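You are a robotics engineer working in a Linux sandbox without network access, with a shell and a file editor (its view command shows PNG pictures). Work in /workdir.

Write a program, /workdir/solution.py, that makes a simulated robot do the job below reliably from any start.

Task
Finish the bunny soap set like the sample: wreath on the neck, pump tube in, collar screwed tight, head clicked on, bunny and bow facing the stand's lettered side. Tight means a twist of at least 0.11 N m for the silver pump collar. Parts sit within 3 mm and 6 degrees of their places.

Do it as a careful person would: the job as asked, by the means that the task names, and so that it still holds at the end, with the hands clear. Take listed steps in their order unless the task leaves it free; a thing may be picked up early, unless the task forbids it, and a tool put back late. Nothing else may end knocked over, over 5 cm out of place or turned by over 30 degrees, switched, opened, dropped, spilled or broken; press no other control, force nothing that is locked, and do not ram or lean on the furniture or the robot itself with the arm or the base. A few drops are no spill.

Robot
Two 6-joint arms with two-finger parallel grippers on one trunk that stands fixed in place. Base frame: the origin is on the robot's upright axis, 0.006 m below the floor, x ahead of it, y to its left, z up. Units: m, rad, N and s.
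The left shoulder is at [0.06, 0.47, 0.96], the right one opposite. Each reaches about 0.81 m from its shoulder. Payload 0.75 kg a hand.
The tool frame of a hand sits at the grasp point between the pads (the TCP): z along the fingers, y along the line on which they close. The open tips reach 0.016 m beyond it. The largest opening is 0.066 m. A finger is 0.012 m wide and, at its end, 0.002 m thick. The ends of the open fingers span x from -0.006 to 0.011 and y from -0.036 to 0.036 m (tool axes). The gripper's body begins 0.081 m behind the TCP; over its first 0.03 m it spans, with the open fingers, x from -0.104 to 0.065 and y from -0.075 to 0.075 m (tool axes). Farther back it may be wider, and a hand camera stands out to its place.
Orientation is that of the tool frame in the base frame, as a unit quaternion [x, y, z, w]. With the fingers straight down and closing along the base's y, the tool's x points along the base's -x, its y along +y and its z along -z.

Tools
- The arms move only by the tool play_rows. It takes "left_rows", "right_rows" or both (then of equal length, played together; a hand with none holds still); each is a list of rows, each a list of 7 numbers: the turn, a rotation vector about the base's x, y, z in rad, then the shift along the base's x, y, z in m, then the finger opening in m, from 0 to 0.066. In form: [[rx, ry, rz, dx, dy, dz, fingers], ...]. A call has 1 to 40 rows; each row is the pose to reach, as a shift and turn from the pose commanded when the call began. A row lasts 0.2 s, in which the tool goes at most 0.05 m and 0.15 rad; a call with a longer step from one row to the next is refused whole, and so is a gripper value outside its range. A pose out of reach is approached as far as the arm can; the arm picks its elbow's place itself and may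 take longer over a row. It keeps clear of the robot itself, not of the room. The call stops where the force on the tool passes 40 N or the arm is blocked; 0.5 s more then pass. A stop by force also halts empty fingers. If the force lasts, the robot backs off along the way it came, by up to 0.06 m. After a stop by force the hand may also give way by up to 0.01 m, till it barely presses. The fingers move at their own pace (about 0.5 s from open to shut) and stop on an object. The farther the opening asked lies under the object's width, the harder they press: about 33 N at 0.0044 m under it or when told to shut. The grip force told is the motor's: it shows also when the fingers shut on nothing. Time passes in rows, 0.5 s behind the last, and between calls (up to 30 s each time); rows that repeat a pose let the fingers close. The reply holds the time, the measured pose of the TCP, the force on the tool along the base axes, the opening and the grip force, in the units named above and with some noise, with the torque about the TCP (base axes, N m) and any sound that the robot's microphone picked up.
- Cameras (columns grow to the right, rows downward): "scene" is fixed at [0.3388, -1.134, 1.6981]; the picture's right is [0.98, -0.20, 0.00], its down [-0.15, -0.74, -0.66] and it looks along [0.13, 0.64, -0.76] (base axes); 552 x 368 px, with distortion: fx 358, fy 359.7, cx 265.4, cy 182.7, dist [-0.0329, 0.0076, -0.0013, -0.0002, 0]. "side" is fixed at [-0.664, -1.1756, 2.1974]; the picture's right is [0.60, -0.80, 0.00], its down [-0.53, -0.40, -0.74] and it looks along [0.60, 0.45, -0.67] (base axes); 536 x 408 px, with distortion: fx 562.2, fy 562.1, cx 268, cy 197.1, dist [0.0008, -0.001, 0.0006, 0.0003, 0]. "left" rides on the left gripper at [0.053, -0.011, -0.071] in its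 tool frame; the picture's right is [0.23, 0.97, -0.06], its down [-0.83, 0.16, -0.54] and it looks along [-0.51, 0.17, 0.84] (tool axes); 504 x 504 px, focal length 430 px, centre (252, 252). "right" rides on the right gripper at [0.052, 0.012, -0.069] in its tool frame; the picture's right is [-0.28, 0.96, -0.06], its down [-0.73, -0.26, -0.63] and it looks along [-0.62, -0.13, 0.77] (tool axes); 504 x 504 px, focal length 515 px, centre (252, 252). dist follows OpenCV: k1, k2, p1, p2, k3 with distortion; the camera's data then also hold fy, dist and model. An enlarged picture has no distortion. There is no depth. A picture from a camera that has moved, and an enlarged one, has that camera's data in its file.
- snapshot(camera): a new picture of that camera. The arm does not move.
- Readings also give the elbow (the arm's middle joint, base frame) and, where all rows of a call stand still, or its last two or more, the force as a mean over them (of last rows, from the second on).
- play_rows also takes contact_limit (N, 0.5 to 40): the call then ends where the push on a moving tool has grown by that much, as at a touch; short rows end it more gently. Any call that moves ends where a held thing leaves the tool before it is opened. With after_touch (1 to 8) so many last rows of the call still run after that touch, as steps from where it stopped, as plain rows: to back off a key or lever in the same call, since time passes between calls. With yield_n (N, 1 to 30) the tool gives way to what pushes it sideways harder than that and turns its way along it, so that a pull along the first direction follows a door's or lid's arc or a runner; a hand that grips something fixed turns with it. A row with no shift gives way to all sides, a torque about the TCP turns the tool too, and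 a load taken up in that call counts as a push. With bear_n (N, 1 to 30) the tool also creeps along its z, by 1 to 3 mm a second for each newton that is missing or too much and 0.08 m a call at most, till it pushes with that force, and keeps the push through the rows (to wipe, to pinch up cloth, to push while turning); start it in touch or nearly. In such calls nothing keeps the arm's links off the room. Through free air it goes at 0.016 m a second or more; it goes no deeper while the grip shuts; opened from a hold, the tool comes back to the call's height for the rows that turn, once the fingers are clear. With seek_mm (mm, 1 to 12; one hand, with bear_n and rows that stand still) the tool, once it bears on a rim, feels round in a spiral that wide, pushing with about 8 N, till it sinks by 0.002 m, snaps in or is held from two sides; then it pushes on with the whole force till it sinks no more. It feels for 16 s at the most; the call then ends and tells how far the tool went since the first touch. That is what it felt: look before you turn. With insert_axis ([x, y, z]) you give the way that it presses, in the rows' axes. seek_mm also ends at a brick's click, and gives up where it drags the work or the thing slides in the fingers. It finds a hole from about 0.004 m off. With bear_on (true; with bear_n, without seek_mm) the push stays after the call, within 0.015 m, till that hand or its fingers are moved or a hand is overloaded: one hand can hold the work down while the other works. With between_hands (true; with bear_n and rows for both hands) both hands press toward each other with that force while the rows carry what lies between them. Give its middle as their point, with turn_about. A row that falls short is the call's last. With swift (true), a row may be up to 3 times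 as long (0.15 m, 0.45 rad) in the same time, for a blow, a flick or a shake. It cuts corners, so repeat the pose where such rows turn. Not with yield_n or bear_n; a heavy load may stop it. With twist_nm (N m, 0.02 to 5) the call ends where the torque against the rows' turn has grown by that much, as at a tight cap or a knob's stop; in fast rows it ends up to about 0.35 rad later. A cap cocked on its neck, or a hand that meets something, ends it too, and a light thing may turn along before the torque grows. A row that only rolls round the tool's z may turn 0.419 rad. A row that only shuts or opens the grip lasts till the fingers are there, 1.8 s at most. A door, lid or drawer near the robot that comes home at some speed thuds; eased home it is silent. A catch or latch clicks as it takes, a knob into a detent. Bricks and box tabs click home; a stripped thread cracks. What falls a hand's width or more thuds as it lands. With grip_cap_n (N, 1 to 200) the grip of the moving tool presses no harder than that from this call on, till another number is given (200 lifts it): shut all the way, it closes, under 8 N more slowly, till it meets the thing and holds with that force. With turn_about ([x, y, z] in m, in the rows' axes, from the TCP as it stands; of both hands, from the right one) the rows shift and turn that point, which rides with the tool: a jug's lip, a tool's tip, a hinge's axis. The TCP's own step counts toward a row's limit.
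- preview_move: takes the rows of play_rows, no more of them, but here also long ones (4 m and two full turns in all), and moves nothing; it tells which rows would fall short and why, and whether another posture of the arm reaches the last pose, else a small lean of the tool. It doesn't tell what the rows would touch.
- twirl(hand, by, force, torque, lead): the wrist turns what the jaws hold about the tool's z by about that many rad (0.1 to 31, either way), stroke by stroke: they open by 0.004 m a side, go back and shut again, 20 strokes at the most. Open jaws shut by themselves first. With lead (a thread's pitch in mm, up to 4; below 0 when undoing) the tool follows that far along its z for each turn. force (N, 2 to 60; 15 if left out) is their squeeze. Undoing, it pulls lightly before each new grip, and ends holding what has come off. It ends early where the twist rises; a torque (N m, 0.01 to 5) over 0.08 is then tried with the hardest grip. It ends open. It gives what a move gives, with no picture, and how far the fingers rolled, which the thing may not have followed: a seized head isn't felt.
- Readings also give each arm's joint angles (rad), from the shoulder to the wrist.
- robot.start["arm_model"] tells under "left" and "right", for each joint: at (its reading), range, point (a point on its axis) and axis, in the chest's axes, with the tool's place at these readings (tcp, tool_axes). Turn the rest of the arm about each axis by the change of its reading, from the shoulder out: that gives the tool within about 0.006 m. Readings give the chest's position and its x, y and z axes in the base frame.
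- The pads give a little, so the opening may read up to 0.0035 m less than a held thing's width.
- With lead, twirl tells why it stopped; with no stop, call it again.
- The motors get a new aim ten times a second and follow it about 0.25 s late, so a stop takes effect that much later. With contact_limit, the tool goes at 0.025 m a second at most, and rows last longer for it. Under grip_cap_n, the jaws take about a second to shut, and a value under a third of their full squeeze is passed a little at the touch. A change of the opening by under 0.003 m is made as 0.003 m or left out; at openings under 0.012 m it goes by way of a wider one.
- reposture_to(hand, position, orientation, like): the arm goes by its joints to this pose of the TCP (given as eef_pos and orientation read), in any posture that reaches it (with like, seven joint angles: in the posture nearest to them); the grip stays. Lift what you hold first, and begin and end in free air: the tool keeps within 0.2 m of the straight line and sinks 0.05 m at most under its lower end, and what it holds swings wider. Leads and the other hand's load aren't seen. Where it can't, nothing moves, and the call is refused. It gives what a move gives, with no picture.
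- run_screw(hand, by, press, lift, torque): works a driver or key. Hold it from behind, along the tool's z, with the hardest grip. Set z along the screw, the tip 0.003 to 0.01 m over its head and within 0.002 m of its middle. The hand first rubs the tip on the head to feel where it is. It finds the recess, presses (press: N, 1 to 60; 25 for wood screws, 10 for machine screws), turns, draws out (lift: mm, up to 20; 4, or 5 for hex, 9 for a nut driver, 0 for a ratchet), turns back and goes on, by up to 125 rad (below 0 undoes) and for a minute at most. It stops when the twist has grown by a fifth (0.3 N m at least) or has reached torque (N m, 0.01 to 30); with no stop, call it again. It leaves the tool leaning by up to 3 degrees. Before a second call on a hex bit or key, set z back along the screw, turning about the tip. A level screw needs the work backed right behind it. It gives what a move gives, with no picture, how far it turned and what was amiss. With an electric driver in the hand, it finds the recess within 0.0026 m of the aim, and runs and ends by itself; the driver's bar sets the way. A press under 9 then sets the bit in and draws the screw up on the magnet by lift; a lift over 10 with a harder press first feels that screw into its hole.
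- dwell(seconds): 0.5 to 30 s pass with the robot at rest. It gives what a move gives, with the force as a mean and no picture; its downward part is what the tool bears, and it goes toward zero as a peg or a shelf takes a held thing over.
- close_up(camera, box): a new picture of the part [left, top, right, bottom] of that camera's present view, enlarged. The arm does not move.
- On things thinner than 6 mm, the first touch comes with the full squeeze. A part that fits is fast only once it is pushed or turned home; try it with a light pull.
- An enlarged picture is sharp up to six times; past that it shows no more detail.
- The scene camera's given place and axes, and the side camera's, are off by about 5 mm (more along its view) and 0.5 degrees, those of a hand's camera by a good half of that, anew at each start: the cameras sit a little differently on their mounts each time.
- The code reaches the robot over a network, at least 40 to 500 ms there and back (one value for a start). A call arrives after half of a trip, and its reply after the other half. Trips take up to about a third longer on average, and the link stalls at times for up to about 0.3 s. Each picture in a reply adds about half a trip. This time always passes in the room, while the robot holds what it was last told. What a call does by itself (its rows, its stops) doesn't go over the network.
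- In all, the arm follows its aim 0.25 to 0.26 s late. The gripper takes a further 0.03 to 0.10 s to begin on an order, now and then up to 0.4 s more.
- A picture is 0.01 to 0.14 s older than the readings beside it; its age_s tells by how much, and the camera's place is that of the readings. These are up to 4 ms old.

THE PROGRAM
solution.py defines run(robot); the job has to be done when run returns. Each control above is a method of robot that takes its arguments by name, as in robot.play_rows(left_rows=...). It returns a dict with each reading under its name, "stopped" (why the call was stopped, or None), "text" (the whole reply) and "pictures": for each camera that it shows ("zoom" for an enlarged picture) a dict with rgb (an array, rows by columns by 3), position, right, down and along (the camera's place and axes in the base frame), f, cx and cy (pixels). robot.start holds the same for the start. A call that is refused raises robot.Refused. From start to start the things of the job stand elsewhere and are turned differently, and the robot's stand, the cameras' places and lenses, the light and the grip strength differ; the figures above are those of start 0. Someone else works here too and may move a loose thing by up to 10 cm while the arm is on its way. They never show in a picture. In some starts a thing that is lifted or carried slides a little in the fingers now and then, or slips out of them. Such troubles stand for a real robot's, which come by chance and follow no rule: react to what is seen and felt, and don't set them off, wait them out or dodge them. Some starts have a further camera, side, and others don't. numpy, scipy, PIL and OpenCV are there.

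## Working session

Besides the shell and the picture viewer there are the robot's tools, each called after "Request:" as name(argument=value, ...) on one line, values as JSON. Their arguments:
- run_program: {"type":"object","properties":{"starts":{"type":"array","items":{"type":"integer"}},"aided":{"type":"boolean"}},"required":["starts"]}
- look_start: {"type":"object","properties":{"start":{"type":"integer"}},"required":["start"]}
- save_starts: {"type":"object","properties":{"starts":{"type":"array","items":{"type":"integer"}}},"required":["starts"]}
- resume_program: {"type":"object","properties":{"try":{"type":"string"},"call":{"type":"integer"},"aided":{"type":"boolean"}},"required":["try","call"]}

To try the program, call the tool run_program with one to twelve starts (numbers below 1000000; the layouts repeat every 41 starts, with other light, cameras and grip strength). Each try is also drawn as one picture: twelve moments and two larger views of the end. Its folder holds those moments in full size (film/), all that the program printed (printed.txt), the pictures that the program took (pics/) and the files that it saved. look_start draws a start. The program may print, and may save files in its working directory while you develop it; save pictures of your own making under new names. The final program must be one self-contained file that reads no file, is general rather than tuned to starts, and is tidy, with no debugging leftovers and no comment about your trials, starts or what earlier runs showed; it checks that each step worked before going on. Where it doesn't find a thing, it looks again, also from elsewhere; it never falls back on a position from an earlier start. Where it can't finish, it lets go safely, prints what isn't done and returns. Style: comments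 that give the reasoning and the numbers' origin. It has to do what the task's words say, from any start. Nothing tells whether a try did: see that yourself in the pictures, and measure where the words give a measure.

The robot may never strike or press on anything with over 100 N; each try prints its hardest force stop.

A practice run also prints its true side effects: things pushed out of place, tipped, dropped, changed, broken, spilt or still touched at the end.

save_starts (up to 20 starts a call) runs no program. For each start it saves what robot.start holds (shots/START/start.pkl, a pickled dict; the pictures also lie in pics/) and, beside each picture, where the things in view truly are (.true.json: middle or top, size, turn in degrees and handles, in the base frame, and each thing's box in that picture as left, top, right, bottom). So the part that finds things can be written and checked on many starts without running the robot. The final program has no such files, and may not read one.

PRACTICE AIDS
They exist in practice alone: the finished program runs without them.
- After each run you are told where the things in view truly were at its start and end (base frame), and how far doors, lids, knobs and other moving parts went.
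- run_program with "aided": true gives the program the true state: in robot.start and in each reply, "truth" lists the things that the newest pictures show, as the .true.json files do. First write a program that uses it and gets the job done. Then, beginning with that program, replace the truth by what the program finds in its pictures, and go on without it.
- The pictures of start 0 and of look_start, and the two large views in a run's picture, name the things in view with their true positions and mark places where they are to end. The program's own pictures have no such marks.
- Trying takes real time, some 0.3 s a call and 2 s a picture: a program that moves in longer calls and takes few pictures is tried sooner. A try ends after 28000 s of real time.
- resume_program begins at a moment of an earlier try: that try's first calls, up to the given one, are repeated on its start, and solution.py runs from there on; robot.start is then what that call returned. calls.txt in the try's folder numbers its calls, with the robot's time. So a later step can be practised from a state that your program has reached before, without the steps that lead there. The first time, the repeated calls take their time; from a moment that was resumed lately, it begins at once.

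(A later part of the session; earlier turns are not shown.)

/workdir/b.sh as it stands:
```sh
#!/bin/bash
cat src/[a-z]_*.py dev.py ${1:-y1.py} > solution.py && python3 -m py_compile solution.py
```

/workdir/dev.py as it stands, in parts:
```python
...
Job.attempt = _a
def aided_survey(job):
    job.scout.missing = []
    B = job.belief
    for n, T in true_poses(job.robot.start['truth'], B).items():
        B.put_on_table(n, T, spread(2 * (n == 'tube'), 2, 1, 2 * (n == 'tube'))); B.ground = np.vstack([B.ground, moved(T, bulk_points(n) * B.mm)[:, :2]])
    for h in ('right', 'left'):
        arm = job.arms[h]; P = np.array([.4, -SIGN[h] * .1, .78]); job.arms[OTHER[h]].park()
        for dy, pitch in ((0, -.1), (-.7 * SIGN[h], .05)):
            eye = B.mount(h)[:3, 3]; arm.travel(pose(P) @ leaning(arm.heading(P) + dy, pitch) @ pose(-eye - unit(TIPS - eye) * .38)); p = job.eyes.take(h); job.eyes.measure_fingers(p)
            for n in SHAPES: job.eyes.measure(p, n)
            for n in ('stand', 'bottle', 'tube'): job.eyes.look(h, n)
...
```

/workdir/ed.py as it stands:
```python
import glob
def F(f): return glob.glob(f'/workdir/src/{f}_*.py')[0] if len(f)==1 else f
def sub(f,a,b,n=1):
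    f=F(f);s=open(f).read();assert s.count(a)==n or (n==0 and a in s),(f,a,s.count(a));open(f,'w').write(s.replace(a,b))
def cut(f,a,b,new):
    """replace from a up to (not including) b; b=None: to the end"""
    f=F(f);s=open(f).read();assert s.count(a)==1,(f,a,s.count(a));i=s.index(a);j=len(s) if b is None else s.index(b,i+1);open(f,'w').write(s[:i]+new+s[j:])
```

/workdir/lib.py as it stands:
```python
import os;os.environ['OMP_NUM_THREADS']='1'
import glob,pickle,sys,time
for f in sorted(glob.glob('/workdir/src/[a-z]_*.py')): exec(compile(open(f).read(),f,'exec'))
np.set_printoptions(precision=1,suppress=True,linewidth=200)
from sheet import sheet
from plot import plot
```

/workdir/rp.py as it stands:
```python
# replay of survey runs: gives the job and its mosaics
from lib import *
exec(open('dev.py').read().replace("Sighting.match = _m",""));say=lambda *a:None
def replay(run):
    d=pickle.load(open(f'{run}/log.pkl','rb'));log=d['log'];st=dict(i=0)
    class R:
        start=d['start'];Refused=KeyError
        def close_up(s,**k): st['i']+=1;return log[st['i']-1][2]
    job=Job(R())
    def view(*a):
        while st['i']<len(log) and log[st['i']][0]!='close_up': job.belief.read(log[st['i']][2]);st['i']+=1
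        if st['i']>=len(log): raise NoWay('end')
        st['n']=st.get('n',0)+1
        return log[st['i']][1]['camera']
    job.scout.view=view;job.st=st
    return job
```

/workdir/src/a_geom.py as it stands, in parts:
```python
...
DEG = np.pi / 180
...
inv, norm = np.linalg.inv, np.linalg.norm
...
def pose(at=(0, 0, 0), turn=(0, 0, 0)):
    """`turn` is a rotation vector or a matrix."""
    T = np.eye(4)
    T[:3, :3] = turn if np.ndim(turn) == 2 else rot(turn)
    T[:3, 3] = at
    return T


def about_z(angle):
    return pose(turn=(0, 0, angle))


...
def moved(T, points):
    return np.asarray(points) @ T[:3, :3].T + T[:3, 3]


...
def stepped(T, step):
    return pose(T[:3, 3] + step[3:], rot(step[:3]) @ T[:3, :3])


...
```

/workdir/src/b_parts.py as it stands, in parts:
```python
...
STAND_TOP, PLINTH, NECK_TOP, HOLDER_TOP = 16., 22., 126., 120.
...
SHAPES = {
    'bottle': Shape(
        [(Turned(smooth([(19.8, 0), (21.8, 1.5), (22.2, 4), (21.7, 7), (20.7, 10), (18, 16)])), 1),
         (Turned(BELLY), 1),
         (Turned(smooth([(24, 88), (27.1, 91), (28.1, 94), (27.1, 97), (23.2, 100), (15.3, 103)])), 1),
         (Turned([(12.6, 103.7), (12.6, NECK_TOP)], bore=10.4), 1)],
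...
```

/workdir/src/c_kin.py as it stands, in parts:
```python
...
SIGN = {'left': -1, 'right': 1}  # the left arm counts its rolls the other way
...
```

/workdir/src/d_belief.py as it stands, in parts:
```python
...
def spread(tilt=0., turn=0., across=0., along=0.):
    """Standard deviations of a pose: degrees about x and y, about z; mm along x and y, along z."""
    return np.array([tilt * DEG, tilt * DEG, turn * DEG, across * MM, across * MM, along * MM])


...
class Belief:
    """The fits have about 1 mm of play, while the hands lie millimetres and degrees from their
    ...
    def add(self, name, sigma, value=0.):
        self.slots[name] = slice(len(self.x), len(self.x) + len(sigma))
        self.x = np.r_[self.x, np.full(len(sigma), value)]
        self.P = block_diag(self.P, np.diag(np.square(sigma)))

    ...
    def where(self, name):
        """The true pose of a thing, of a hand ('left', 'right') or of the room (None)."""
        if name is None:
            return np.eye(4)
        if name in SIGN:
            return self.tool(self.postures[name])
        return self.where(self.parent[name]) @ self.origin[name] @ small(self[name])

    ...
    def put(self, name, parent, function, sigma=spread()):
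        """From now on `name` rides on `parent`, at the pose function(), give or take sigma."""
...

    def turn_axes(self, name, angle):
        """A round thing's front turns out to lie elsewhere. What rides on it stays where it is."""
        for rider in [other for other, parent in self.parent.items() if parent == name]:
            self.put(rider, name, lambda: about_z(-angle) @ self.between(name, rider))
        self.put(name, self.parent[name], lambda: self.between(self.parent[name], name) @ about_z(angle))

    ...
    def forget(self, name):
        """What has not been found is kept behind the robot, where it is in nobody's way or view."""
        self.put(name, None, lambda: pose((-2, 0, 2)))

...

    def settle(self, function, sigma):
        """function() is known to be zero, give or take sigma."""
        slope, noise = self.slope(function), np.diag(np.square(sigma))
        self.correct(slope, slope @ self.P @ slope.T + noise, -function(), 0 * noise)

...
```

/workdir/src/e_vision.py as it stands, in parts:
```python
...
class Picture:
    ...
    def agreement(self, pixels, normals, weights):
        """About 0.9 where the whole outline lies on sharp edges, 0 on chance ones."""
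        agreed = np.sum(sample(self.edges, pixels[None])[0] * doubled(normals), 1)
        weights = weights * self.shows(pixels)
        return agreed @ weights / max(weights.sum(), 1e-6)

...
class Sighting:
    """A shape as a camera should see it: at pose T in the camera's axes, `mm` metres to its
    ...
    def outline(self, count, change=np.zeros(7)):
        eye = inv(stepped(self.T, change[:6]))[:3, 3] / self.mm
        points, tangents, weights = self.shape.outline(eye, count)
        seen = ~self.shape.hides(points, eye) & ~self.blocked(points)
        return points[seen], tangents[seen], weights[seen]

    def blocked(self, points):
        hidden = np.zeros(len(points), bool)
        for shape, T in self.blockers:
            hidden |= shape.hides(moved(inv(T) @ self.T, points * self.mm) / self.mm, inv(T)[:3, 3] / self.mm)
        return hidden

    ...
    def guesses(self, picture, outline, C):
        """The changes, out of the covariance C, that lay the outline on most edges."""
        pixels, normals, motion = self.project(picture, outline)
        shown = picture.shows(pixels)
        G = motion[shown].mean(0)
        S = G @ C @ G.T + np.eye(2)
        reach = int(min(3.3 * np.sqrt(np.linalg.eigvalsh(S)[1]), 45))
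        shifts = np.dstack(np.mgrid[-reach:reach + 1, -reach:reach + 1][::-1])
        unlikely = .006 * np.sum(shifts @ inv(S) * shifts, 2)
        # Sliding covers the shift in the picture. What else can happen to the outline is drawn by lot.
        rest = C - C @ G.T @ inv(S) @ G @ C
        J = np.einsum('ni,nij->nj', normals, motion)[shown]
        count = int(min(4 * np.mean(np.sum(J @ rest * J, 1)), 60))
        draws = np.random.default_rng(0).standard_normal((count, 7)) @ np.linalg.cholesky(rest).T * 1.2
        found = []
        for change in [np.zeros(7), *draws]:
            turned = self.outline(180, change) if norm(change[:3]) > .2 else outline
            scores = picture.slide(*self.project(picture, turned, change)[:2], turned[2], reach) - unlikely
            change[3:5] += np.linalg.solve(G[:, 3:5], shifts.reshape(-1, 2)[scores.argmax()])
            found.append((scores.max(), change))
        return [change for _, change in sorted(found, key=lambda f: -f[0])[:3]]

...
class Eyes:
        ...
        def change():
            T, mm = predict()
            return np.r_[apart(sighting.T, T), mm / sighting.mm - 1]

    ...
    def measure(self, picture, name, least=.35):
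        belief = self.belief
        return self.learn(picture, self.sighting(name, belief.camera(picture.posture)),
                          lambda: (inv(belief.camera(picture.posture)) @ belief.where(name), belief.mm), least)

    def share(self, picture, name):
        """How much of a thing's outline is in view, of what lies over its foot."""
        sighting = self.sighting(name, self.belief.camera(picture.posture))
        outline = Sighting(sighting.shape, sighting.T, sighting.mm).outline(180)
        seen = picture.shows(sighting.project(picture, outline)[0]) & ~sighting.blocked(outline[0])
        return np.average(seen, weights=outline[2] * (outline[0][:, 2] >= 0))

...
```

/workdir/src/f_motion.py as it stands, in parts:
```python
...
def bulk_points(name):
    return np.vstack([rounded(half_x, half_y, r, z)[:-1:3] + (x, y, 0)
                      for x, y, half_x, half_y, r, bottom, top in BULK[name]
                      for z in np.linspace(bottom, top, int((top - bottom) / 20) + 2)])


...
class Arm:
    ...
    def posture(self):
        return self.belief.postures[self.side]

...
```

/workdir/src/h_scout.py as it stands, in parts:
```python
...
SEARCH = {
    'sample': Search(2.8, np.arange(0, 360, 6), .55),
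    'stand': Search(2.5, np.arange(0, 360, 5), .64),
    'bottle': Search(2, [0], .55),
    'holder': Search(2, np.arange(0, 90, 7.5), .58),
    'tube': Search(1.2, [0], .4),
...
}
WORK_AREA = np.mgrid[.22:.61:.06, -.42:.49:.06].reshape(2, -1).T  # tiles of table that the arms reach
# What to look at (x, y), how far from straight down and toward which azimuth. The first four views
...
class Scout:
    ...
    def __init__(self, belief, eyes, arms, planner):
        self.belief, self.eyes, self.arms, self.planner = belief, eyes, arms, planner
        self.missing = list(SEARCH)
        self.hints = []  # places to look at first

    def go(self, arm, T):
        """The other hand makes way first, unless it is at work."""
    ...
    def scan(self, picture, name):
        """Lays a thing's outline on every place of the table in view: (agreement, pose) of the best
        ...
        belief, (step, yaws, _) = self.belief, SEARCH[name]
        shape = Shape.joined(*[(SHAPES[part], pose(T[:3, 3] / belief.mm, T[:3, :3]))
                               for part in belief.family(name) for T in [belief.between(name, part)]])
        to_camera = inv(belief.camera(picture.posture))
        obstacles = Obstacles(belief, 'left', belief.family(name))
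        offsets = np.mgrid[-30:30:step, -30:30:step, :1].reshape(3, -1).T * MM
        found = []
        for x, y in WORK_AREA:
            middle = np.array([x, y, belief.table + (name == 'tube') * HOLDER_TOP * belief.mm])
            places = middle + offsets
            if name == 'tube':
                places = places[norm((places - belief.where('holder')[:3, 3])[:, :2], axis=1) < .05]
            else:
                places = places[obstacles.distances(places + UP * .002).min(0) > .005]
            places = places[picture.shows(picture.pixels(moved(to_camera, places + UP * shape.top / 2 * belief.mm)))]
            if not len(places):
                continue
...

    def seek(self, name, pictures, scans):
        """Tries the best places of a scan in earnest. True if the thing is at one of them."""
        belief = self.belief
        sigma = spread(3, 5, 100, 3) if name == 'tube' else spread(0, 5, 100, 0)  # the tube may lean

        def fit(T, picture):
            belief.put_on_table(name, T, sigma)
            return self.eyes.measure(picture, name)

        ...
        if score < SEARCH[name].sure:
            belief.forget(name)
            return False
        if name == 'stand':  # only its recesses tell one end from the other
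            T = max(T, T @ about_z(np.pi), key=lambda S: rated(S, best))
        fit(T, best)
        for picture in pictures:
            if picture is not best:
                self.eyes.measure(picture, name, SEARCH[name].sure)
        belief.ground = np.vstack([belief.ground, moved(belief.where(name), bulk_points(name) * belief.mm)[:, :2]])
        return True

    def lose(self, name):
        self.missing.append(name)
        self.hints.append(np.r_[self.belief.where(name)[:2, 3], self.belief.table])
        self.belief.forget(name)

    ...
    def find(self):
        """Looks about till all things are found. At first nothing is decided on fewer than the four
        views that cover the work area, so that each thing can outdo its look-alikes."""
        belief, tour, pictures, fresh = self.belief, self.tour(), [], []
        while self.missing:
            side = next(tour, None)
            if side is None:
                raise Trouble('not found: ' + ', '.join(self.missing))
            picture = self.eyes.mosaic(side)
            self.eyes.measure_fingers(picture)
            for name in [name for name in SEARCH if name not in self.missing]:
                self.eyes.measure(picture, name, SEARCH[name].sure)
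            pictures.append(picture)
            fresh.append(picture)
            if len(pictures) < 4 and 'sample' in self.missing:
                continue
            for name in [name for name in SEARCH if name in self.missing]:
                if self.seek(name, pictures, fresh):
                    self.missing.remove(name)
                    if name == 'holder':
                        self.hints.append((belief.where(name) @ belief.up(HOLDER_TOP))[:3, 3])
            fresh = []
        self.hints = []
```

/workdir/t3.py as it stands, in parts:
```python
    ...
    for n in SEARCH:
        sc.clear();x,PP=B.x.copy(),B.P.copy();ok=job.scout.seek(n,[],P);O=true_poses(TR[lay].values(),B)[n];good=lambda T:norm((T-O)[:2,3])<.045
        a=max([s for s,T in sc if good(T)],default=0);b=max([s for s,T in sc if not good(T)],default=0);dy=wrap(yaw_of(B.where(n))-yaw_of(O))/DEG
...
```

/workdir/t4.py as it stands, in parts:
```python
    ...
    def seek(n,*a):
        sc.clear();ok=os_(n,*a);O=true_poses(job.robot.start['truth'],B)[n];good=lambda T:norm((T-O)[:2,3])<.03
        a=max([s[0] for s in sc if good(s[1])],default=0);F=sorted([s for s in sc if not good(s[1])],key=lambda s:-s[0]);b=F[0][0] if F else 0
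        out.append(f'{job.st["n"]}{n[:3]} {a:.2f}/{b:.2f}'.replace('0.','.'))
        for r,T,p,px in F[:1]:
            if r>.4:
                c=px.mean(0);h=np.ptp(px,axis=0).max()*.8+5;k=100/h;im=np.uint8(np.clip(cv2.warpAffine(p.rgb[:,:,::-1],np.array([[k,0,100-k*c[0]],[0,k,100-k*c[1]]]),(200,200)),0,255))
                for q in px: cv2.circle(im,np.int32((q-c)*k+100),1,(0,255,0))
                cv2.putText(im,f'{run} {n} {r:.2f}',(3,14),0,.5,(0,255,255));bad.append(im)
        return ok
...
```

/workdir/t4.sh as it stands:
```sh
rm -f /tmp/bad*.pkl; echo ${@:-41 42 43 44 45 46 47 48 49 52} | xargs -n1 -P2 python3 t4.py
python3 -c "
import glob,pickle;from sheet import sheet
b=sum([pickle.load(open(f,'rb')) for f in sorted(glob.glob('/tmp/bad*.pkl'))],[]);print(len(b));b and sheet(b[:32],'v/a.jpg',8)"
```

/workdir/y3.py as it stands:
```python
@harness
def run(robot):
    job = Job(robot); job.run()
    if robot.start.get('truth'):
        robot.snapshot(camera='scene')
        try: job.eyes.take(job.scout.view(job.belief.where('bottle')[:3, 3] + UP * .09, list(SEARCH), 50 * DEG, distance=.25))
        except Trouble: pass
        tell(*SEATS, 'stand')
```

```bash
cd /workdir && (python3 mock2.py 5 & python3 mock2.py 3; wait) 2>&1 | tail; sed -i 's/    def view(\*a):/    def view(*a,**k):/' rp.py; ./t4.sh 46 47
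```

```text
3 218 19s wreath:l12c2.4 B bottle:l0c0.0->T tube:l0c5.3 collar:l0c3.8 B bow:l24c12.0 head:l12c4.4 soap:l-12c7.5 bottle:l24c0.6
5 246 28s wreath:l-12c2.9 B tube:l-12c4.5 collar:l0c3.0 B bow:l0c8.9 head:r0c0.1->T head:l0c0.5 bottle:l48c2.8->T soap:l-24c6.5 bottle:r36c1.6
46 212s 4sam .66/.00 4sta .87/.00 4bot .79/.03 4hol .74/.42 4tub .69/.00 4wre .78/.00 4soa .90/.38 4bow .80/.31 4col .84/.07 4hea .82/.37 
   err sam 5/0 sta 4/-0 bot 4 hol 5/-0 tub 5 wre 4 soa 4/1 bow 5/0 col 4 hea 4/-1 s 1.078 t 0.7658
47 247s 4sam .52/.70 4sta .82/.82 4bot .70/.05 4hol .71/.37 4tub .64/.00 4wre .76/.74 4soa .87/.25 4bow .78/.00 4col .76/.29 4hea .73/.54 
   err sam 26/-3 sta 33/-2 bot 5 hol 6/-0 tub 6 wre 6 soa 6/0 bow 6/0 col 23 hea 23/-2 s 1.000 t 0.7620
5
```

```bash
cd /workdir && cat > t6.py <<'EOF'
from rp import *
job=replay(f'runs/026_start{sys.argv[1]}');B=job.belief;last={};om,omatch=job.eyes.measure,Sighting.match;P=[]
def mt(s,p,C):
    r=omatch(s,p,C);last['r']=r and f'{r[0]:.2f} chi {r[1]@inv(C)@r[1]:.0f} {norm(r[1][:3])/DEG:.1f}d {r[1][3:6]*1e3} sig {np.sqrt(np.diag(C))[3:6]*1e3}';return r
Sighting.match=mt
def m(p,n,*a):
    if p not in P: P.append(p)
    r=om(p,n,*a)
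    if sys._getframe(2).f_code.co_name!='rated' and last['r']: print(n,P.index(p),last['r'],'OK' if r else '')
    if n=='bow': sys.exit()
    return r
job.eyes.measure=m;job.scout.find()
EOF
python3 t6.py 47
```

```text
sample 0 0.70 chi 5 6.7d [2.7 0.7 3.9] sig [103.7  97.   39.2] OK
sample 1 0.67 chi 2 0.6d [ 1.3 -8.4 -6.5] sig [ 3.8  8.7 12.6] OK
sample 2 0.25 chi 2 2.1d [16.9  5.7 -7.9] sig [30.6 34.6 20. ] 
stand 1 0.82 chi 1 2.8d [-0.3  0.3 -0.3] sig [100.2  80.   61.5] OK
stand 0 0.80 chi 2 0.2d [-0.4  1.6  0.6] sig [2.3 2.2 4.6] OK
stand 2 0.40 chi 6 6.0d [ 49.1 -11.2  -1.5] sig [29.9 30.6 13.4] 
stand 3 0.34 chi 1 2.3d [10.5 -1.3 -0.3] sig [28.8 32.7 19.1] 
bottle 3 0.70 chi 1 2.9d [ 3.9 -1.1 -3.1] sig [103.2  88.1  55.1] OK
bottle 2 0.82 chi 2 1.5d [-2.  -7.9 -3.5] sig [2.5 6.1 5.4] OK
holder 3 0.71 chi 2 7.9d [-0.2 -1.1 -1.4] sig [100.5  84.1  55. ] OK
holder 2 0.54 chi 1 0.3d [ 0.1  0.3 -0.7] sig [1.3 1.1 3.8] 
tube 3 0.64 chi 0 0.3d [-6.3 -6.8 -4.8] sig [100.4  84.1  55. ] OK
wreath 2 0.76 chi 0 1.2d [ 0.3 -0.2 -0.8] sig [100.3  84.1  55. ] OK
wreath 1 0.31 chi 1 0.9d [ 4.2 -5.4 -4.6] sig [11.7  9.9  8.2] 
soap 2 0.87 chi 0 0.1d [ 1.2 -1.  -1.3] sig [100.3  84.2  54.9] OK
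soap 1 0.15 chi 3 1.2d [-20.1  -1.1   4.8] sig [11.5 10.3  8.3] 
```

```bash
cd /workdir && python3 - <<'EOF'
from ed import *
sub('e',"eigvalsh(S)[1]), 45))","eigvalsh(S)[1]), 110))")
cut('h',"    def seek(self","    def lose",'''    def confirm(self, picture, name, trial=False):
        """Measures a thing if it shows beyond doubt, and unless this is only a trial. Returns the
        agreement. A short piece of outline fits nearly anywhere, so it counts for less."""
        belief = self.belief
        state = belief.x.copy(), belief.P.copy()
        score = self.eyes.measure(picture, name) * min(self.eyes.share(picture, name) / .8, 1)
        if trial or score < SEARCH[name].sure:
            belief.x, belief.P = state
        else:
            self.seen[picture.posture.side].add(name)
        return score

    def suppose(self, name, T, picture, trial=True):
        """Puts a thing where a picture suggests: on that line of sight, wherever the camera truly is."""
        belief, middle = self.belief, SHAPES[name].middle * [1, 1, name != 'tube']
        ray = moved(inv(belief.camera(picture.posture)) @ T, middle * belief.mm)

        def at():
            camera = belief.camera(picture.posture)
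            along, height = camera[:3, :3] @ ray, belief.table + (RAISED.get(name, 0) + middle[2]) * belief.mm
            return pose(camera[:3, 3] + along * (height - camera[2, 3]) / along[2], T[:3, :3]) @ pose(-middle * belief.mm)

        belief.put(name, None, at, spread(3, 5, 4, 3) if name == 'tube' else spread(0, 5, 4, 0))  # the tube may lean
        return self.confirm(picture, name, trial)

    def seek(self, name, pictures, scans):
        """Tries the best places of a scan in earnest. True if the thing is at one of them."""
        belief = self.belief
        places = [(T, picture) for picture in scans
                  for _, T in sorted(self.scan(picture, name), key=lambda found: -found[0])[:5]]
        scores = [self.suppose(name, *place) for place in places]
        if max(scores, default=0) < SEARCH[name].sure:
            belief.forget(name)
            return False
        T, best = places[np.argmax(scores)]
        if name == 'stand':  # only its recesses tell one end from the other
            T = max(T, T @ about_z(np.pi), key=lambda S: self.suppose(name, S, best))
        self.suppose(name, T, best, trial=False)
        for picture in pictures:
            if picture is not best:
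                self.confirm(picture, name)
        belief.ground = np.vstack([belief.ground, moved(belief.where(name), bulk_points(name) * belief.mm)[:, :2]])
        return True

''')
sub('h',"WORK_AREA = np","RAISED = {'tube': HOLDER_TOP}  # it hangs by its flange\nWORK_AREA = np")
sub('h',"(name == 'tube') * HOLDER_TOP * belief.mm","RAISED.get(name, 0) * belief.mm")
sub('h',"self.eyes.measure(picture, name, SEARCH[name].sure)","self.confirm(picture, name)")
sub('h',"        self.hints = []  # places to look at first\n","        self.hints = []  # places to look at first\n        self.seen = {side: set() for side in SIGN}\n")
sub('h','''"""Looks about till all things are found. At first nothing is decided on fewer than the four
        views that cover the work area, so that each thing can outdo its look-alikes."""''','''"""Looks about till all things are found, and one of them by both hands: that ties the arms'
        errors together. At first nothing is decided on fewer than the four views that cover the work
        area, so that each thing can outdo its look-alikes."""''')
sub('h',"        while self.missing:\n","        while self.missing or not self.seen['left'] & self.seen['right']:\n")
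sub('h',"', '.join(self.missing))","', '.join(self.missing or ['a thing that both hands see']))")
sub('t4.py',"[:2,3])<.03","[:2,3])<.045")
EOF
grep -n "put_on_table\|\.settle\|\.doubt" src/*.py; ./t4.sh 47 48 49 45
```

```text
src/d_belief.py:126:    def put_on_table(self, name, T, sigma):
48 227s 4sam .71/.00 4sta .84/.16 4bot .84/.00 4hol .74/.07 4tub .49/.00 4wre .81/.00 4soa .81/.41 4bow .83/.03 4col .80/.39 4hea .86/.31 
   err sam 3/-1 sta 4/-1 bot 3 hol 4/0 tub 4 wre 4 soa 4/-0 bow 3/0 col 4 hea 3/0 s 1.014 t 0.7660
47 228s 4sam .71/.55 4sta .82/.00 4bot .70/.09 4hol .71/.13 4tub .64/.00 4wre .76/.00 4soa .87/.63 4bow .78/.00 4col .76/.31 4hea .73/.55 
   err sam 7/-1 sta 9/-0 bot 9 hol 10/-1 tub 10 wre 8 soa 7/0 bow 7/-0 col 8 hea 7/-0 s 1.009 t 0.7591
45 230s 4sam .65/.40 4sta .78/.00 4bot .73/.09 4hol .81/.24 4tub .46/.00 4wre .73/.00 4soa .82/.23 4bow .81/.39 4col .78/.35 4hea .70/.50 
   err sam 7/0 sta 7/-0 bot 3 hol 5/-1 tub 4 wre 3 soa 4/0 bow 4/-0 col 3 hea 3/-1 s 1.040 t 0.7628
49 238s 4sam .67/.37 4sta .82/.36 4bot .79/.00 4hol .78/.12 4tub .71/.00 4wre .76/.00 4soa .84/.54 4bow .82/.00 4col .74/.26 4hea .83/.45 
   err sam 5/0 sta 6/0 bot 6 hol 7/-1 tub 6 wre 6 soa 3/-1 bow 4/-1 col 5 hea 4/-1 s 0.956 t 0.7593
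7
```

View /workdir/v/a.jpg

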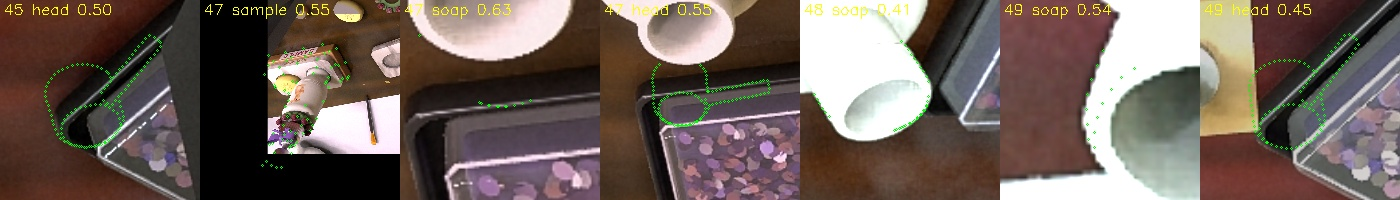

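```bash
cd /workdir && python3 - <<'EOF'
from ed import *
sub('e',"& ~self.blocked(points)\n        return","& ~self.blocked(points, change)\n        return")
sub('e',"""    def blocked(self, points):
        hidden = np.zeros(len(points), bool)
""","""    def blocked(self, points, change=np.zeros(7)):
        hidden, points = np.zeros(len(points), bool), moved(stepped(self.T, change[:6]), points * self.mm)
""")
sub('e',"moved(inv(T) @ self.T, points * self.mm) / self.mm","moved(inv(T), points) / self.mm")
cut('d',"    def put_on_table","    def turn_axes","")
cut('d',"\n    def settle",None,"")
sub('dev.py',"def aided_survey(job):\n","""def _pot(self, name, T, sigma):
    height = (T[2, 3] - self.table) / self.mm
    self.put(name, None, lambda: pose((*T[:2, 3], self.table + height * self.mm), T[:3, :3]), sigma)
Belief.put_on_table = _pot
def aided_survey(job):
    job.scout.seen = {s: {'stand'} for s in SIGN}
""")
EOF
./b.sh y3.py; python3 mock2.py 1
```

```text
1 224 18s wreath:l0c2.1 B tube:l0c4.9 collar:r12c0.3->T collar:l0c3.5 B bow:l0c9.4 head:l-24c1.9 soap:l24c4.1 bottle:l24c0.6
```

Request:
run_program(starts=[43,44,46,47,48,49,50,52], aided=true)

```text
start 43: the program ran to its end; ended at 742 s after 493 calls; force stops 0; side effects: none; picture: runs/027_start43/film.png
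truly, at the start (base frame, m): marble soap stand middle [0.43, 0.099, 0.767], turned 177.0 degrees; small bunny bottle middle [0.276, 0.285, 0.824], turned -85.0 degrees; paper rose wreath middle [0.31, 0.168, 0.764], turned -133.0 degrees; white pump tube middle [0.388, 0.273, 0.844], turned 82.0 degrees; purple satin bow middle [0.297, -0.001, 0.765], turned 52.0 degrees; oval guest soap middle [0.313, -0.071, 0.769], turned 108.0 degrees; silver pump collar middle [0.333, -0.173, 0.767], turned -158.0 degrees; silver pump head middle [0.325, 0.05, 0.768], turned -77.0 degrees; tall pump holder middle [0.388, 0.273, 0.821], turned -74.0 degrees; sample soap set middle [0.422, -0.071, 0.863], turned -87.0 degrees; scalloped paper plate middle [0.571, 0.294, 0.807], turned -62.0 degrees; sealed sequin box middle [0.478, 0.454, 0.774], turned -54.0 degrees; black plastic tray middle [0.478, 0.454, 0.764], turned -54.0 degrees; flat paintbrush middle [0.58, -0.013, 0.763], turned -12.0 degrees; gel pen middle [0.71, 0.27, 0.763], turned 97.0 degrees; printed paper napkin middle [0.688, 0.455, 0.81], its own corners [[0.59, 0.392, 0.805], [0.752, 0.361, 0.798], [0.786, 0.518, 0.81], [0.624, 0.552, 0.811]], 100% lying open
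truly, at the end (base frame, m): marble soap stand middle [0.43, 0.099, 0.767], turned 177.0 degrees; small bunny bottle middle [0.463, 0.096, 0.834], turned 178.0 degrees; paper rose wreath middle [0.463, 0.096, 0.882], turned 178.0 degrees; white pump tube middle [0.463, 0.096, 0.859], turned -30.0 degrees; purple satin bow middle [0.463, 0.099, 0.911], turned -177.0 degrees; oval guest soap middle [0.394, 0.102, 0.778], turned -2.0 degrees; silver pump collar middle [0.463, 0.096, 0.896], turned -151.0 degrees; silver pump head middle [0.448, 0.097, 0.936], turned 177.0 degrees; tall pump holder middle [0.388, 0.273, 0.821], turned -74.0 degrees; sample soap set middle [0.422, -0.071, 0.863], turned -87.0 degrees; scalloped paper plate middle [0.571, 0.294, 0.807], turned -62.0 degrees; flat paintbrush middle [0.58, -0.013, 0.763], turned -12.0 degrees; sealed sequin box middle [0.478, 0.454, 0.774], turned -54.0 degrees; black plastic tray middle [0.478, 0.454, 0.764], turned -54.0 degrees; gel pen middle [0.71, 0.27, 0.763], turned 97.0 degrees; tissue paper pack middle [0.718, 0.317, 0.761], turned 6.0 degrees
truly, parts that move: white craft case lid turns from 0 (shut) to 105 (open) degrees: -0 at the start, -0 to -0 on the way, -0 at the end
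[ WARN:0@8.063] global loadsave.cpp:1617 imencodeWithMetadata Unsupported depth image for selected encoder is fallbacked to CV_8U.
collar on: the collar is not to be seen where it should be
The soap set is finished.

start 44: the program ran to its end; ended at 884 s after 516 calls; force stops 0; side effects: none; picture: runs/027_start44/film.png
truly, at the start (base frame, m): marble soap stand middle [0.428, 0.046, 0.77], turned 160.0 degrees; small bunny bottle middle [0.494, 0.203, 0.821], turned -44.0 degrees; paper rose wreath middle [0.327, -0.046, 0.768], turned 179.0 degrees; white pump tube middle [0.372, 0.276, 0.839], turned -128.0 degrees; purple satin bow middle [0.323, 0.037, 0.769], turned 113.0 degrees; oval guest soap middle [0.407, 0.155, 0.772], turned 71.0 degrees; silver pump collar middle [0.484, 0.142, 0.77], turned -121.0 degrees; silver pump head middle [0.314, 0.158, 0.771], turned -130.0 degrees; tall pump holder middle [0.372, 0.276, 0.819], turned -90.0 degrees; sample soap set middle [0.436, -0.108, 0.856], turned -96.0 degrees; scalloped paper plate middle [0.635, 0.202, 0.812], turned -72.0 degrees; sealed sequin box middle [0.524, 0.416, 0.778], turned -40.0 degrees; wrapped napkin pack middle [0.662, 0.21, 0.809], turned -71.0 degrees; black plastic tray middle [0.524, 0.416, 0.769], turned -40.0 degrees; flat paintbrush middle [0.601, -0.102, 0.767], turned -12.0 degrees; marble paperweight middle [0.696, 0.241, 0.787], turned -96.0 degrees
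truly, at the end (base frame, m): marble soap stand middle [0.428, 0.046, 0.77], turned 160.0 degrees; small bunny bottle middle [0.457, 0.035, 0.83], turned 160.0 degrees; paper rose wreath middle [0.457, 0.035, 0.873], turned -26.0 degrees; white pump tube middle [0.458, 0.035, 0.852], turned -134.0 degrees; purple satin bow middle [0.459, 0.038, 0.899], turned 159.0 degrees; oval guest soap middle [0.399, 0.057, 0.781], turned -21.0 degrees; silver pump collar middle [0.457, 0.035, 0.885], turned 152.0 degrees; silver pump head middle [0.445, 0.04, 0.92], turned 161.0 degrees; tall pump holder middle [0.371, 0.276, 0.819], turned -90.0 degrees; sample soap set middle [0.436, -0.108, 0.856], turned -96.0 degrees; scalloped paper plate middle [0.635, 0.202, 0.812], turned -72.0 degrees; wrapped napkin pack middle [0.662, 0.21, 0.809], turned -71.0 degrees; sealed sequin box middle [0.524, 0.416, 0.778], turned -40.0 degrees; gel pen cap middle [0.697, 0.16, 0.768], turned 87.0 degrees; black plastic tray middle [0.524, 0.416, 0.769], turned -40.0 degrees; marble paperweight middle [0.696, 0.241, 0.787], turned -96.0 degrees
[ WARN:0@10.616] global loadsave.cpp:1617 imencodeWithMetadata Unsupported depth image for selected encoder is fallbacked to CV_8U.
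bow on: the bow is not to be seen where it should be
head clicked: the head has not clicked on
The soap set is finished.

start 46: the program ran to its end; ended at 721 s after 405 calls; force stops 0; side effects: none; picture: runs/027_start46/film.png
truly, at the start (base frame, m): marble soap stand middle [0.486, -0.007, 0.777], turned -113.0 degrees; small bunny bottle middle [0.447, 0.151, 0.837], turned -74.0 degrees; paper rose wreath middle [0.375, -0.051, 0.775], turned -85.0 degrees; white pump tube middle [0.408, 0.25, 0.857], turned 108.0 degrees; purple satin bow middle [0.396, 0.058, 0.776], turned 104.0 degrees; oval guest soap middle [0.517, 0.126, 0.779], turned -102.0 degrees; silver pump collar middle [0.337, 0.073, 0.777], turned 73.0 degrees; silver pump head middle [0.33, -0.219, 0.778], turned 134.0 degrees; sample soap set middle [0.445, -0.19, 0.877], turned -97.0 degrees; tall pump holder middle [0.408, 0.25, 0.833], turned -100.0 degrees; sealed sequin box middle [0.547, 0.341, 0.783], turned -79.0 degrees; flat paintbrush middle [0.586, -0.278, 0.772], turned -45.0 degrees; black plastic tray middle [0.547, 0.341, 0.774], turned -79.0 degrees; glitter jar lid middle [0.509, 0.466, 0.893], turned -49.0 degrees; scalloped paper plate middle [0.666, 0.098, 0.817], turned -72.0 degrees; glitter jar middle [0.509, 0.466, 0.833], turned -49.0 degrees
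truly, at the end (base frame, m): marble soap stand middle [0.486, -0.007, 0.777], turned -113.0 degrees; small bunny bottle middle [0.444, 0.151, 0.837], turned -75.0 degrees; paper rose wreath middle [0.444, 0.152, 0.887], turned 24.0 degrees; white pump tube middle [0.444, 0.151, 0.863], turned -146.0 degrees; purple satin bow middle [0.44, 0.15, 0.917], turned -74.0 degrees; oval guest soap middle [0.517, 0.126, 0.779], turned -102.0 degrees; silver pump collar middle [0.444, 0.151, 0.901], turned -126.0 degrees; silver pump head middle [0.448, 0.136, 0.942], turned -75.0 degrees; tall pump holder middle [0.408, 0.25, 0.833], turned -100.0 degrees; glitter jar lid middle [0.509, 0.466, 0.893], turned -49.0 degrees; sample soap set middle [0.445, -0.19, 0.877], turned -97.0 degrees; glitter jar middle [0.509, 0.466, 0.833], turned -49.0 degrees; scalloped paper plate middle [0.666, 0.098, 0.817], turned -72.0 degrees; wrapped napkin pack middle [0.694, 0.105, 0.815], turned -72.0 degrees; sealed sequin box middle [0.547, 0.341, 0.783], turned -79.0 degrees; black plastic tray middle [0.547, 0.341, 0.774], turned -79.0 degrees
[ WARN:0@9.746] global loadsave.cpp:1617 imencodeWithMetadata Unsupported depth image for selected encoder is fallbacked to CV_8U.
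soap on the stand: the left arm can't get there
soap on the stand: the left arm can't get there
soap on the stand: the left arm can't get there
soap on the stand: the left arm can't get there
soap on the stand: the left arm can't get there
Not done: soap on the stand, bottle on the stand

start 47: the program ran to its end; ended at 728 s after 554 calls; force stops 0; side effects: none; picture: runs/027_start47/film.png
truly, at the start (base frame, m): marble soap stand middle [0.5, 0.062, 0.769], turned -80.0 degrees; small bunny bottle middle [0.405, 0.314, 0.824], turned -57.0 degrees; paper rose wreath middle [0.376, 0.059, 0.767], turned 175.0 degrees; white pump tube middle [0.477, 0.225, 0.843], turned -69.0 degrees; purple satin bow middle [0.369, 0.141, 0.768], turned 0.0 degrees; oval guest soap middle [0.383, -0.02, 0.771], turned 59.0 degrees; silver pump collar middle [0.416, -0.202, 0.769], turned -165.0 degrees; silver pump head middle [0.357, -0.114, 0.77], turned -133.0 degrees; sample soap set middle [0.497, -0.154, 0.862], turned -89.0 degrees; tall pump holder middle [0.477, 0.225, 0.821], turned -98.0 degrees; glitter jar lid middle [0.476, 0.505, 0.871], turned -49.0 degrees
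truly, at the end (base frame, m): marble soap stand middle [0.5, 0.062, 0.769], turned -80.0 degrees; small bunny bottle middle [0.495, 0.095, 0.833], turned -80.0 degrees; paper rose wreath middle [0.494, 0.095, 0.88], turned -175.0 degrees; white pump tube middle [0.494, 0.095, 0.858], turned 147.0 degrees; purple satin bow middle [0.491, 0.095, 0.908], turned -81.0 degrees; oval guest soap middle [0.506, 0.03, 0.78], turned -79.0 degrees; silver pump collar middle [0.495, 0.095, 0.893], turned -178.0 degrees; silver pump head middle [0.497, 0.081, 0.931], turned -80.0 degrees; tall pump holder middle [0.477, 0.225, 0.821], turned -98.0 degrees; scalloped paper plate middle [0.663, 0.209, 0.812], turned -64.0 degrees; sealed sequin box middle [0.587, 0.364, 0.777], turned -76.0 degrees; wrapped napkin pack middle [0.69, 0.221, 0.811], turned -63.0 degrees; black plastic tray middle [0.587, 0.364, 0.767], turned -76.0 degrees; sample soap set middle [0.497, -0.154, 0.862], turned -89.0 degrees; glitter jar lid middle [0.476, 0.505, 0.871], turned -49.0 degrees; glitter jar middle [0.476, 0.505, 0.818], turned -49.0 degrees
[ WARN:0@7.368] global loadsave.cpp:1617 imencodeWithMetadata Unsupported depth image for selected encoder is fallbacked to CV_8U.
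The soap set is finished.

start 48: the program ran to its end; ended at 747 s after 461 calls; force stops 0; side effects: none; picture: runs/027_start48/film.png
truly, at the start (base frame, m): marble soap stand middle [0.514, 0.055, 0.777], turned -94.0 degrees; small bunny bottle middle [0.477, 0.179, 0.832], turned -68.0 degrees; paper rose wreath middle [0.361, 0.125, 0.774], turned -169.0 degrees; white pump tube middle [0.383, 0.324, 0.851], turned 117.0 degrees; purple satin bow middle [0.392, -0.025, 0.775], turned 170.0 degrees; oval guest soap middle [0.407, -0.228, 0.779], turned 31.0 degrees; silver pump collar middle [0.418, -0.077, 0.777], turned -3.0 degrees; silver pump head middle [0.414, 0.086, 0.778], turned -172.0 degrees; sample soap set middle [0.535, -0.175, 0.87], turned -87.0 degrees; tall pump holder middle [0.383, 0.324, 0.829], turned -100.0 degrees; sealed sequin box middle [0.559, 0.362, 0.785], turned -87.0 degrees; flat paintbrush middle [0.677, -0.189, 0.772], turned -30.0 degrees; black plastic tray middle [0.559, 0.362, 0.775], turned -87.0 degrees
truly, at the end (base frame, m): marble soap stand middle [0.514, 0.055, 0.777], turned -95.0 degrees; small bunny bottle middle [0.516, 0.089, 0.841], turned -94.0 degrees; paper rose wreath middle [0.516, 0.088, 0.888], turned 134.0 degrees; white pump tube middle [0.516, 0.089, 0.866], turned -28.0 degrees; purple satin bow middle [0.513, 0.089, 0.917], turned -97.0 degrees; oval guest soap middle [0.511, 0.021, 0.788], turned -94.0 degrees; silver pump collar middle [0.516, 0.089, 0.902], turned 42.0 degrees; silver pump head middle [0.515, 0.074, 0.94], turned -92.0 degrees; sample soap set middle [0.535, -0.175, 0.87], turned -87.0 degrees; tall pump holder middle [0.383, 0.324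, 0.829], turned -100.0 degrees; glitter jar lid middle [0.512, 0.537, 0.891], turned -143.0 degrees; glitter jar middle [0.512, 0.537, 0.832], turned -143.0 degrees; scalloped paper plate middle [0.684, 0.181, 0.815], turned -63.0 degrees; sealed sequin box middle [0.559, 0.362, 0.785], turned -87.0 degrees; black plastic tray middle [0.559, 0.362, 0.775], turned -87.0 degrees; paint bottle cap middle [0.671, 0.486, 1.002], turned -26.0 degrees
[ WARN:0@9.322] global loadsave.cpp:1617 imencodeWithMetadata Unsupported depth image for selected encoder is fallbacked to CV_8U.
The soap set is finished.

start 49: the program ran to its end; ended at 752 s after 506 calls; force stops 0; side effects: none; picture: runs/027_start49/film.png
truly, at the start (base frame, m): marble soap stand middle [0.456, 0.016, 0.765], turned -101.0 degrees; small bunny bottle middle [0.481, 0.127, 0.818], turned -74.0 degrees; paper rose wreath middle [0.381, 0.193, 0.763], turned -108.0 degrees; white pump tube middle [0.443, 0.285, 0.835], turned 116.0 degrees; purple satin bow middle [0.37, -0.038, 0.764], turned 115.0 degrees; oval guest soap middle [0.369, -0.233, 0.767], turned 5.0 degrees; silver pump collar middle [0.337, 0.098, 0.765], turned -69.0 degrees; silver pump head middle [0.338, -0.154, 0.766], turned 136.0 degrees; tall pump holder middle [0.443, 0.285, 0.815], turned -87.0 degrees; sample soap set middle [0.496, -0.149, 0.854], turned -89.0 degrees; glitter jar lid middle [0.516, 0.497, 0.883], turned -137.0 degrees; sealed sequin box middle [0.561, 0.372, 0.773], turned -129.0 degrees; black plastic tray middle [0.561, 0.372, 0.763], turned -129.0 degrees; glitter jar middle [0.516, 0.497, 0.822], turned -137.0 degrees; paint bottle cap middle [0.664, 0.497, 0.991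], turned -18.0 degrees; scalloped paper plate middle [0.678, 0.17, 0.806], turned -66.0 degrees
truly, at the end (base frame, m): marble soap stand middle [0.456, 0.016, 0.765], turned -100.0 degrees; small bunny bottle middle [0.462, 0.046, 0.826], turned -101.0 degrees; paper rose wreath middle [0.462, 0.046, 0.871], turned 33.0 degrees; white pump tube middle [0.462, 0.047, 0.85], turned -82.0 degrees; purple satin bow middle [0.458, 0.047, 0.897], turned -98.0 degrees; oval guest soap middle [0.451, -0.014, 0.776], turned -100.0 degrees; silver pump collar middle [0.462, 0.046, 0.883], turned -165.0 degrees; silver pump head middle [0.458, 0.033, 0.92], turned -104.0 degrees; sample soap set middle [0.496, -0.149, 0.854], turned -89.0 degrees; tall pump holder middle [0.443, 0.285, 0.815], turned -87.0 degrees; glitter jar lid middle [0.516, 0.497, 0.883], turned -137.0 degrees; glitter jar middle [0.516, 0.497, 0.822], turned -137.0 degrees; sealed sequin box middle [0.561, 0.372, 0.773], turned -129.0 degrees; paint bottle cap middle [0.664, 0.497, 0.991], turned -18.0 degrees; black plastic tray middle [0.561, 0.372, 0.763], turned -129.0 degrees; paint bottle middle [0.664, 0.497, 0.947], turned -18.0 degrees
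[ WARN:0@7.894] global loadsave.cpp:1617 imencodeWithMetadata Unsupported depth image for selected encoder is fallbacked to CV_8U.
bow on: the bow is not to be seen where it should be
The soap set is finished.

start 50: the program ran to its end; ended at 748 s after 487 calls; force stops 0; side effects: none; picture: runs/027_start50/film.png
truly, at the start (base frame, m): marble soap stand middle [0.518, -0.072, 0.763], turned -105.0 degrees; small bunny bottle middle [0.494, 0.066, 0.819], turned -162.0 degrees; paper rose wreath middle [0.425, 0.107, 0.761], turned -90.0 degrees; white pump tube middle [0.407, 0.207, 0.838], turned -37.0 degrees; purple satin bow middle [0.338, -0.302, 0.762], turned -143.0 degrees; oval guest soap middle [0.406, 0.018, 0.765], turned 51.0 degrees; silver pump collar middle [0.384, -0.105, 0.763], turned 55.0 degrees; silver pump head middle [0.346, -0.206, 0.764], turned -29.0 degrees; tall pump holder middle [0.407, 0.207, 0.816], turned -113.0 degrees; sample soap set middle [0.465, -0.296, 0.857], turned -85.0 degrees; scalloped paper plate middle [0.689, 0.061, 0.803], turned -73.0 degrees; wrapped napkin pack middle [0.718, 0.068, 0.802], turned -72.0 degrees; sealed sequin box middle [0.665, 0.245, 0.77], turned -138.0 degrees
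truly, at the end (base frame, m): marble soap stand middle [0.518, -0.072, 0.763], turned -105.0 degrees; small bunny bottle middle [0.525, -0.041, 0.828], turned -103.0 degrees; paper rose wreath middle [0.526, -0.041, 0.875], turned -67.0 degrees; white pump tube middle [0.525, -0.041, 0.853], turned 142.0 degrees; purple satin bow middle [0.522, -0.04, 0.904], turned -103.0 degrees; oval guest soap middle [0.508, -0.105, 0.774], turned 76.0 degrees; silver pump collar middle [0.525, -0.041, 0.889], turned -115.0 degrees; silver pump head middle [0.522, -0.055, 0.927], turned -104.0 degrees; sample soap set middle [0.465, -0.296, 0.857], turned -85.0 degrees; tall pump holder middle [0.407, 0.207, 0.816], turned -113.0 degrees; glitter jar lid middle [0.566, 0.466, 0.865], turned -120.0 degrees; scalloped paper plate middle [0.689, 0.061, 0.803], turned -73.0 degrees; glitter jar middle [0.566, 0.466, 0.812], turned -120.0 degrees; flat paintbrush middle [0.665, -0.278, 0.759], turned 7.0 degrees; wrapped napkin pack middle [0.718, 0.068, 0.802], turned -72.0 degrees; paint bottle cap middle [0.697, 0.364, 0.989], turned -23.0 degrees
[ WARN:0@9.980] global loadsave.cpp:1617 imencodeWithMetadata Unsupported depth image for selected encoder is fallbacked to CV_8U.
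head on: the head is not to be seen where it should be
The soap set is finished.

start 52: the program ran to its end; ended at 911 s after 660 calls; force stops 0; side effects: none; picture: runs/027_start52/film.png
truly, at the start (base frame, m): marble soap stand middle [0.456, -0.111, 0.775], turned 7.0 degrees; small bunny bottle middle [0.446, 0.202, 0.827], turned 81.0 degrees; paper rose wreath middle [0.421, 0.12, 0.773], turned -97.0 degrees; white pump tube middle [0.536, 0.114, 0.844], turned -21.0 degrees; purple satin bow middle [0.508, -0.011, 0.774], turned 3.0 degrees; oval guest soap middle [0.409, -0.235, 0.777], turned 100.0 degrees; silver pump collar middle [0.414, 0.046, 0.775], turned -107.0 degrees; silver pump head middle [0.466, 0.064, 0.776], turned 173.0 degrees; sample soap set middle [0.49, -0.258, 0.862], turned -99.0 degrees; tall pump holder middle [0.563, 0.116, 0.824], turned -105.0 degrees; glitter jar lid middle [0.599, 0.385, 0.889], turned -96.0 degrees; glitter jar middle [0.599, 0.385, 0.83], turned -96.0 degrees; sealed sequin box middle [0.692, 0.254, 0.783], turned -128.0 degrees; scalloped paper plate middle [0.713, 0.067, 0.816], turned -73.0 degrees; black plastic tray middle [0.692, 0.254, 0.773], turned -128.0 degrees; paint bottle middle [0.718, 0.369, 0.956], turned -23.0 degrees
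truly, at the end (base frame, m): marble soap stand middle [0.456, -0.111, 0.775], turned 7.0 degrees; small bunny bottle middle [0.47, 0.082, 0.794], turned -18.0 degrees; paper rose wreath middle [0.456, 0.04, 0.795], turned 122.0 degrees; white pump tube middle [0.462, 0.06, 0.793], turned 162.0 degrees; purple satin bow middle [0.444, 0.005, 0.786], turned -18.0 degrees; oval guest soap middle [0.409, -0.235, 0.777], turned 100.0 degrees; silver pump collar middle [0.452, 0.028, 0.794], turned -18.0 degrees; silver pump head middle [0.389, 0.057, 0.776], turned 148.0 degrees; sample soap set middle [0.49, -0.258, 0.862], turned -99.0 degrees; glitter jar lid middle [0.599, 0.385, 0.889], turned -96.0 degrees; glitter jar middle [0.599, 0.385, 0.83], turned -96.0 degrees; paint bottle middle [0.718, 0.369, 0.956], turned -23.0 degrees; tall pump holder middle [0.563, 0.115, 0.824], turned -105.0 degrees; paint bottle cap middle [0.718, 0.369, 0.866], turned -32.0 degrees
[ WARN:0@8.258] global loadsave.cpp:1617 imencodeWithMetadata Unsupported depth image for selected encoder is fallbacked to CV_8U.
pump tube in: the tube is not to be seen where it should be
head on: the head is not to be seen where it should be
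head on: the bottle is not to be seen where it should be
head on: not found: bottle
head on: not found: bottle
head on: not found: bottle
Not done: head on, head clicked, soap on the stand, bottle on the stand
```

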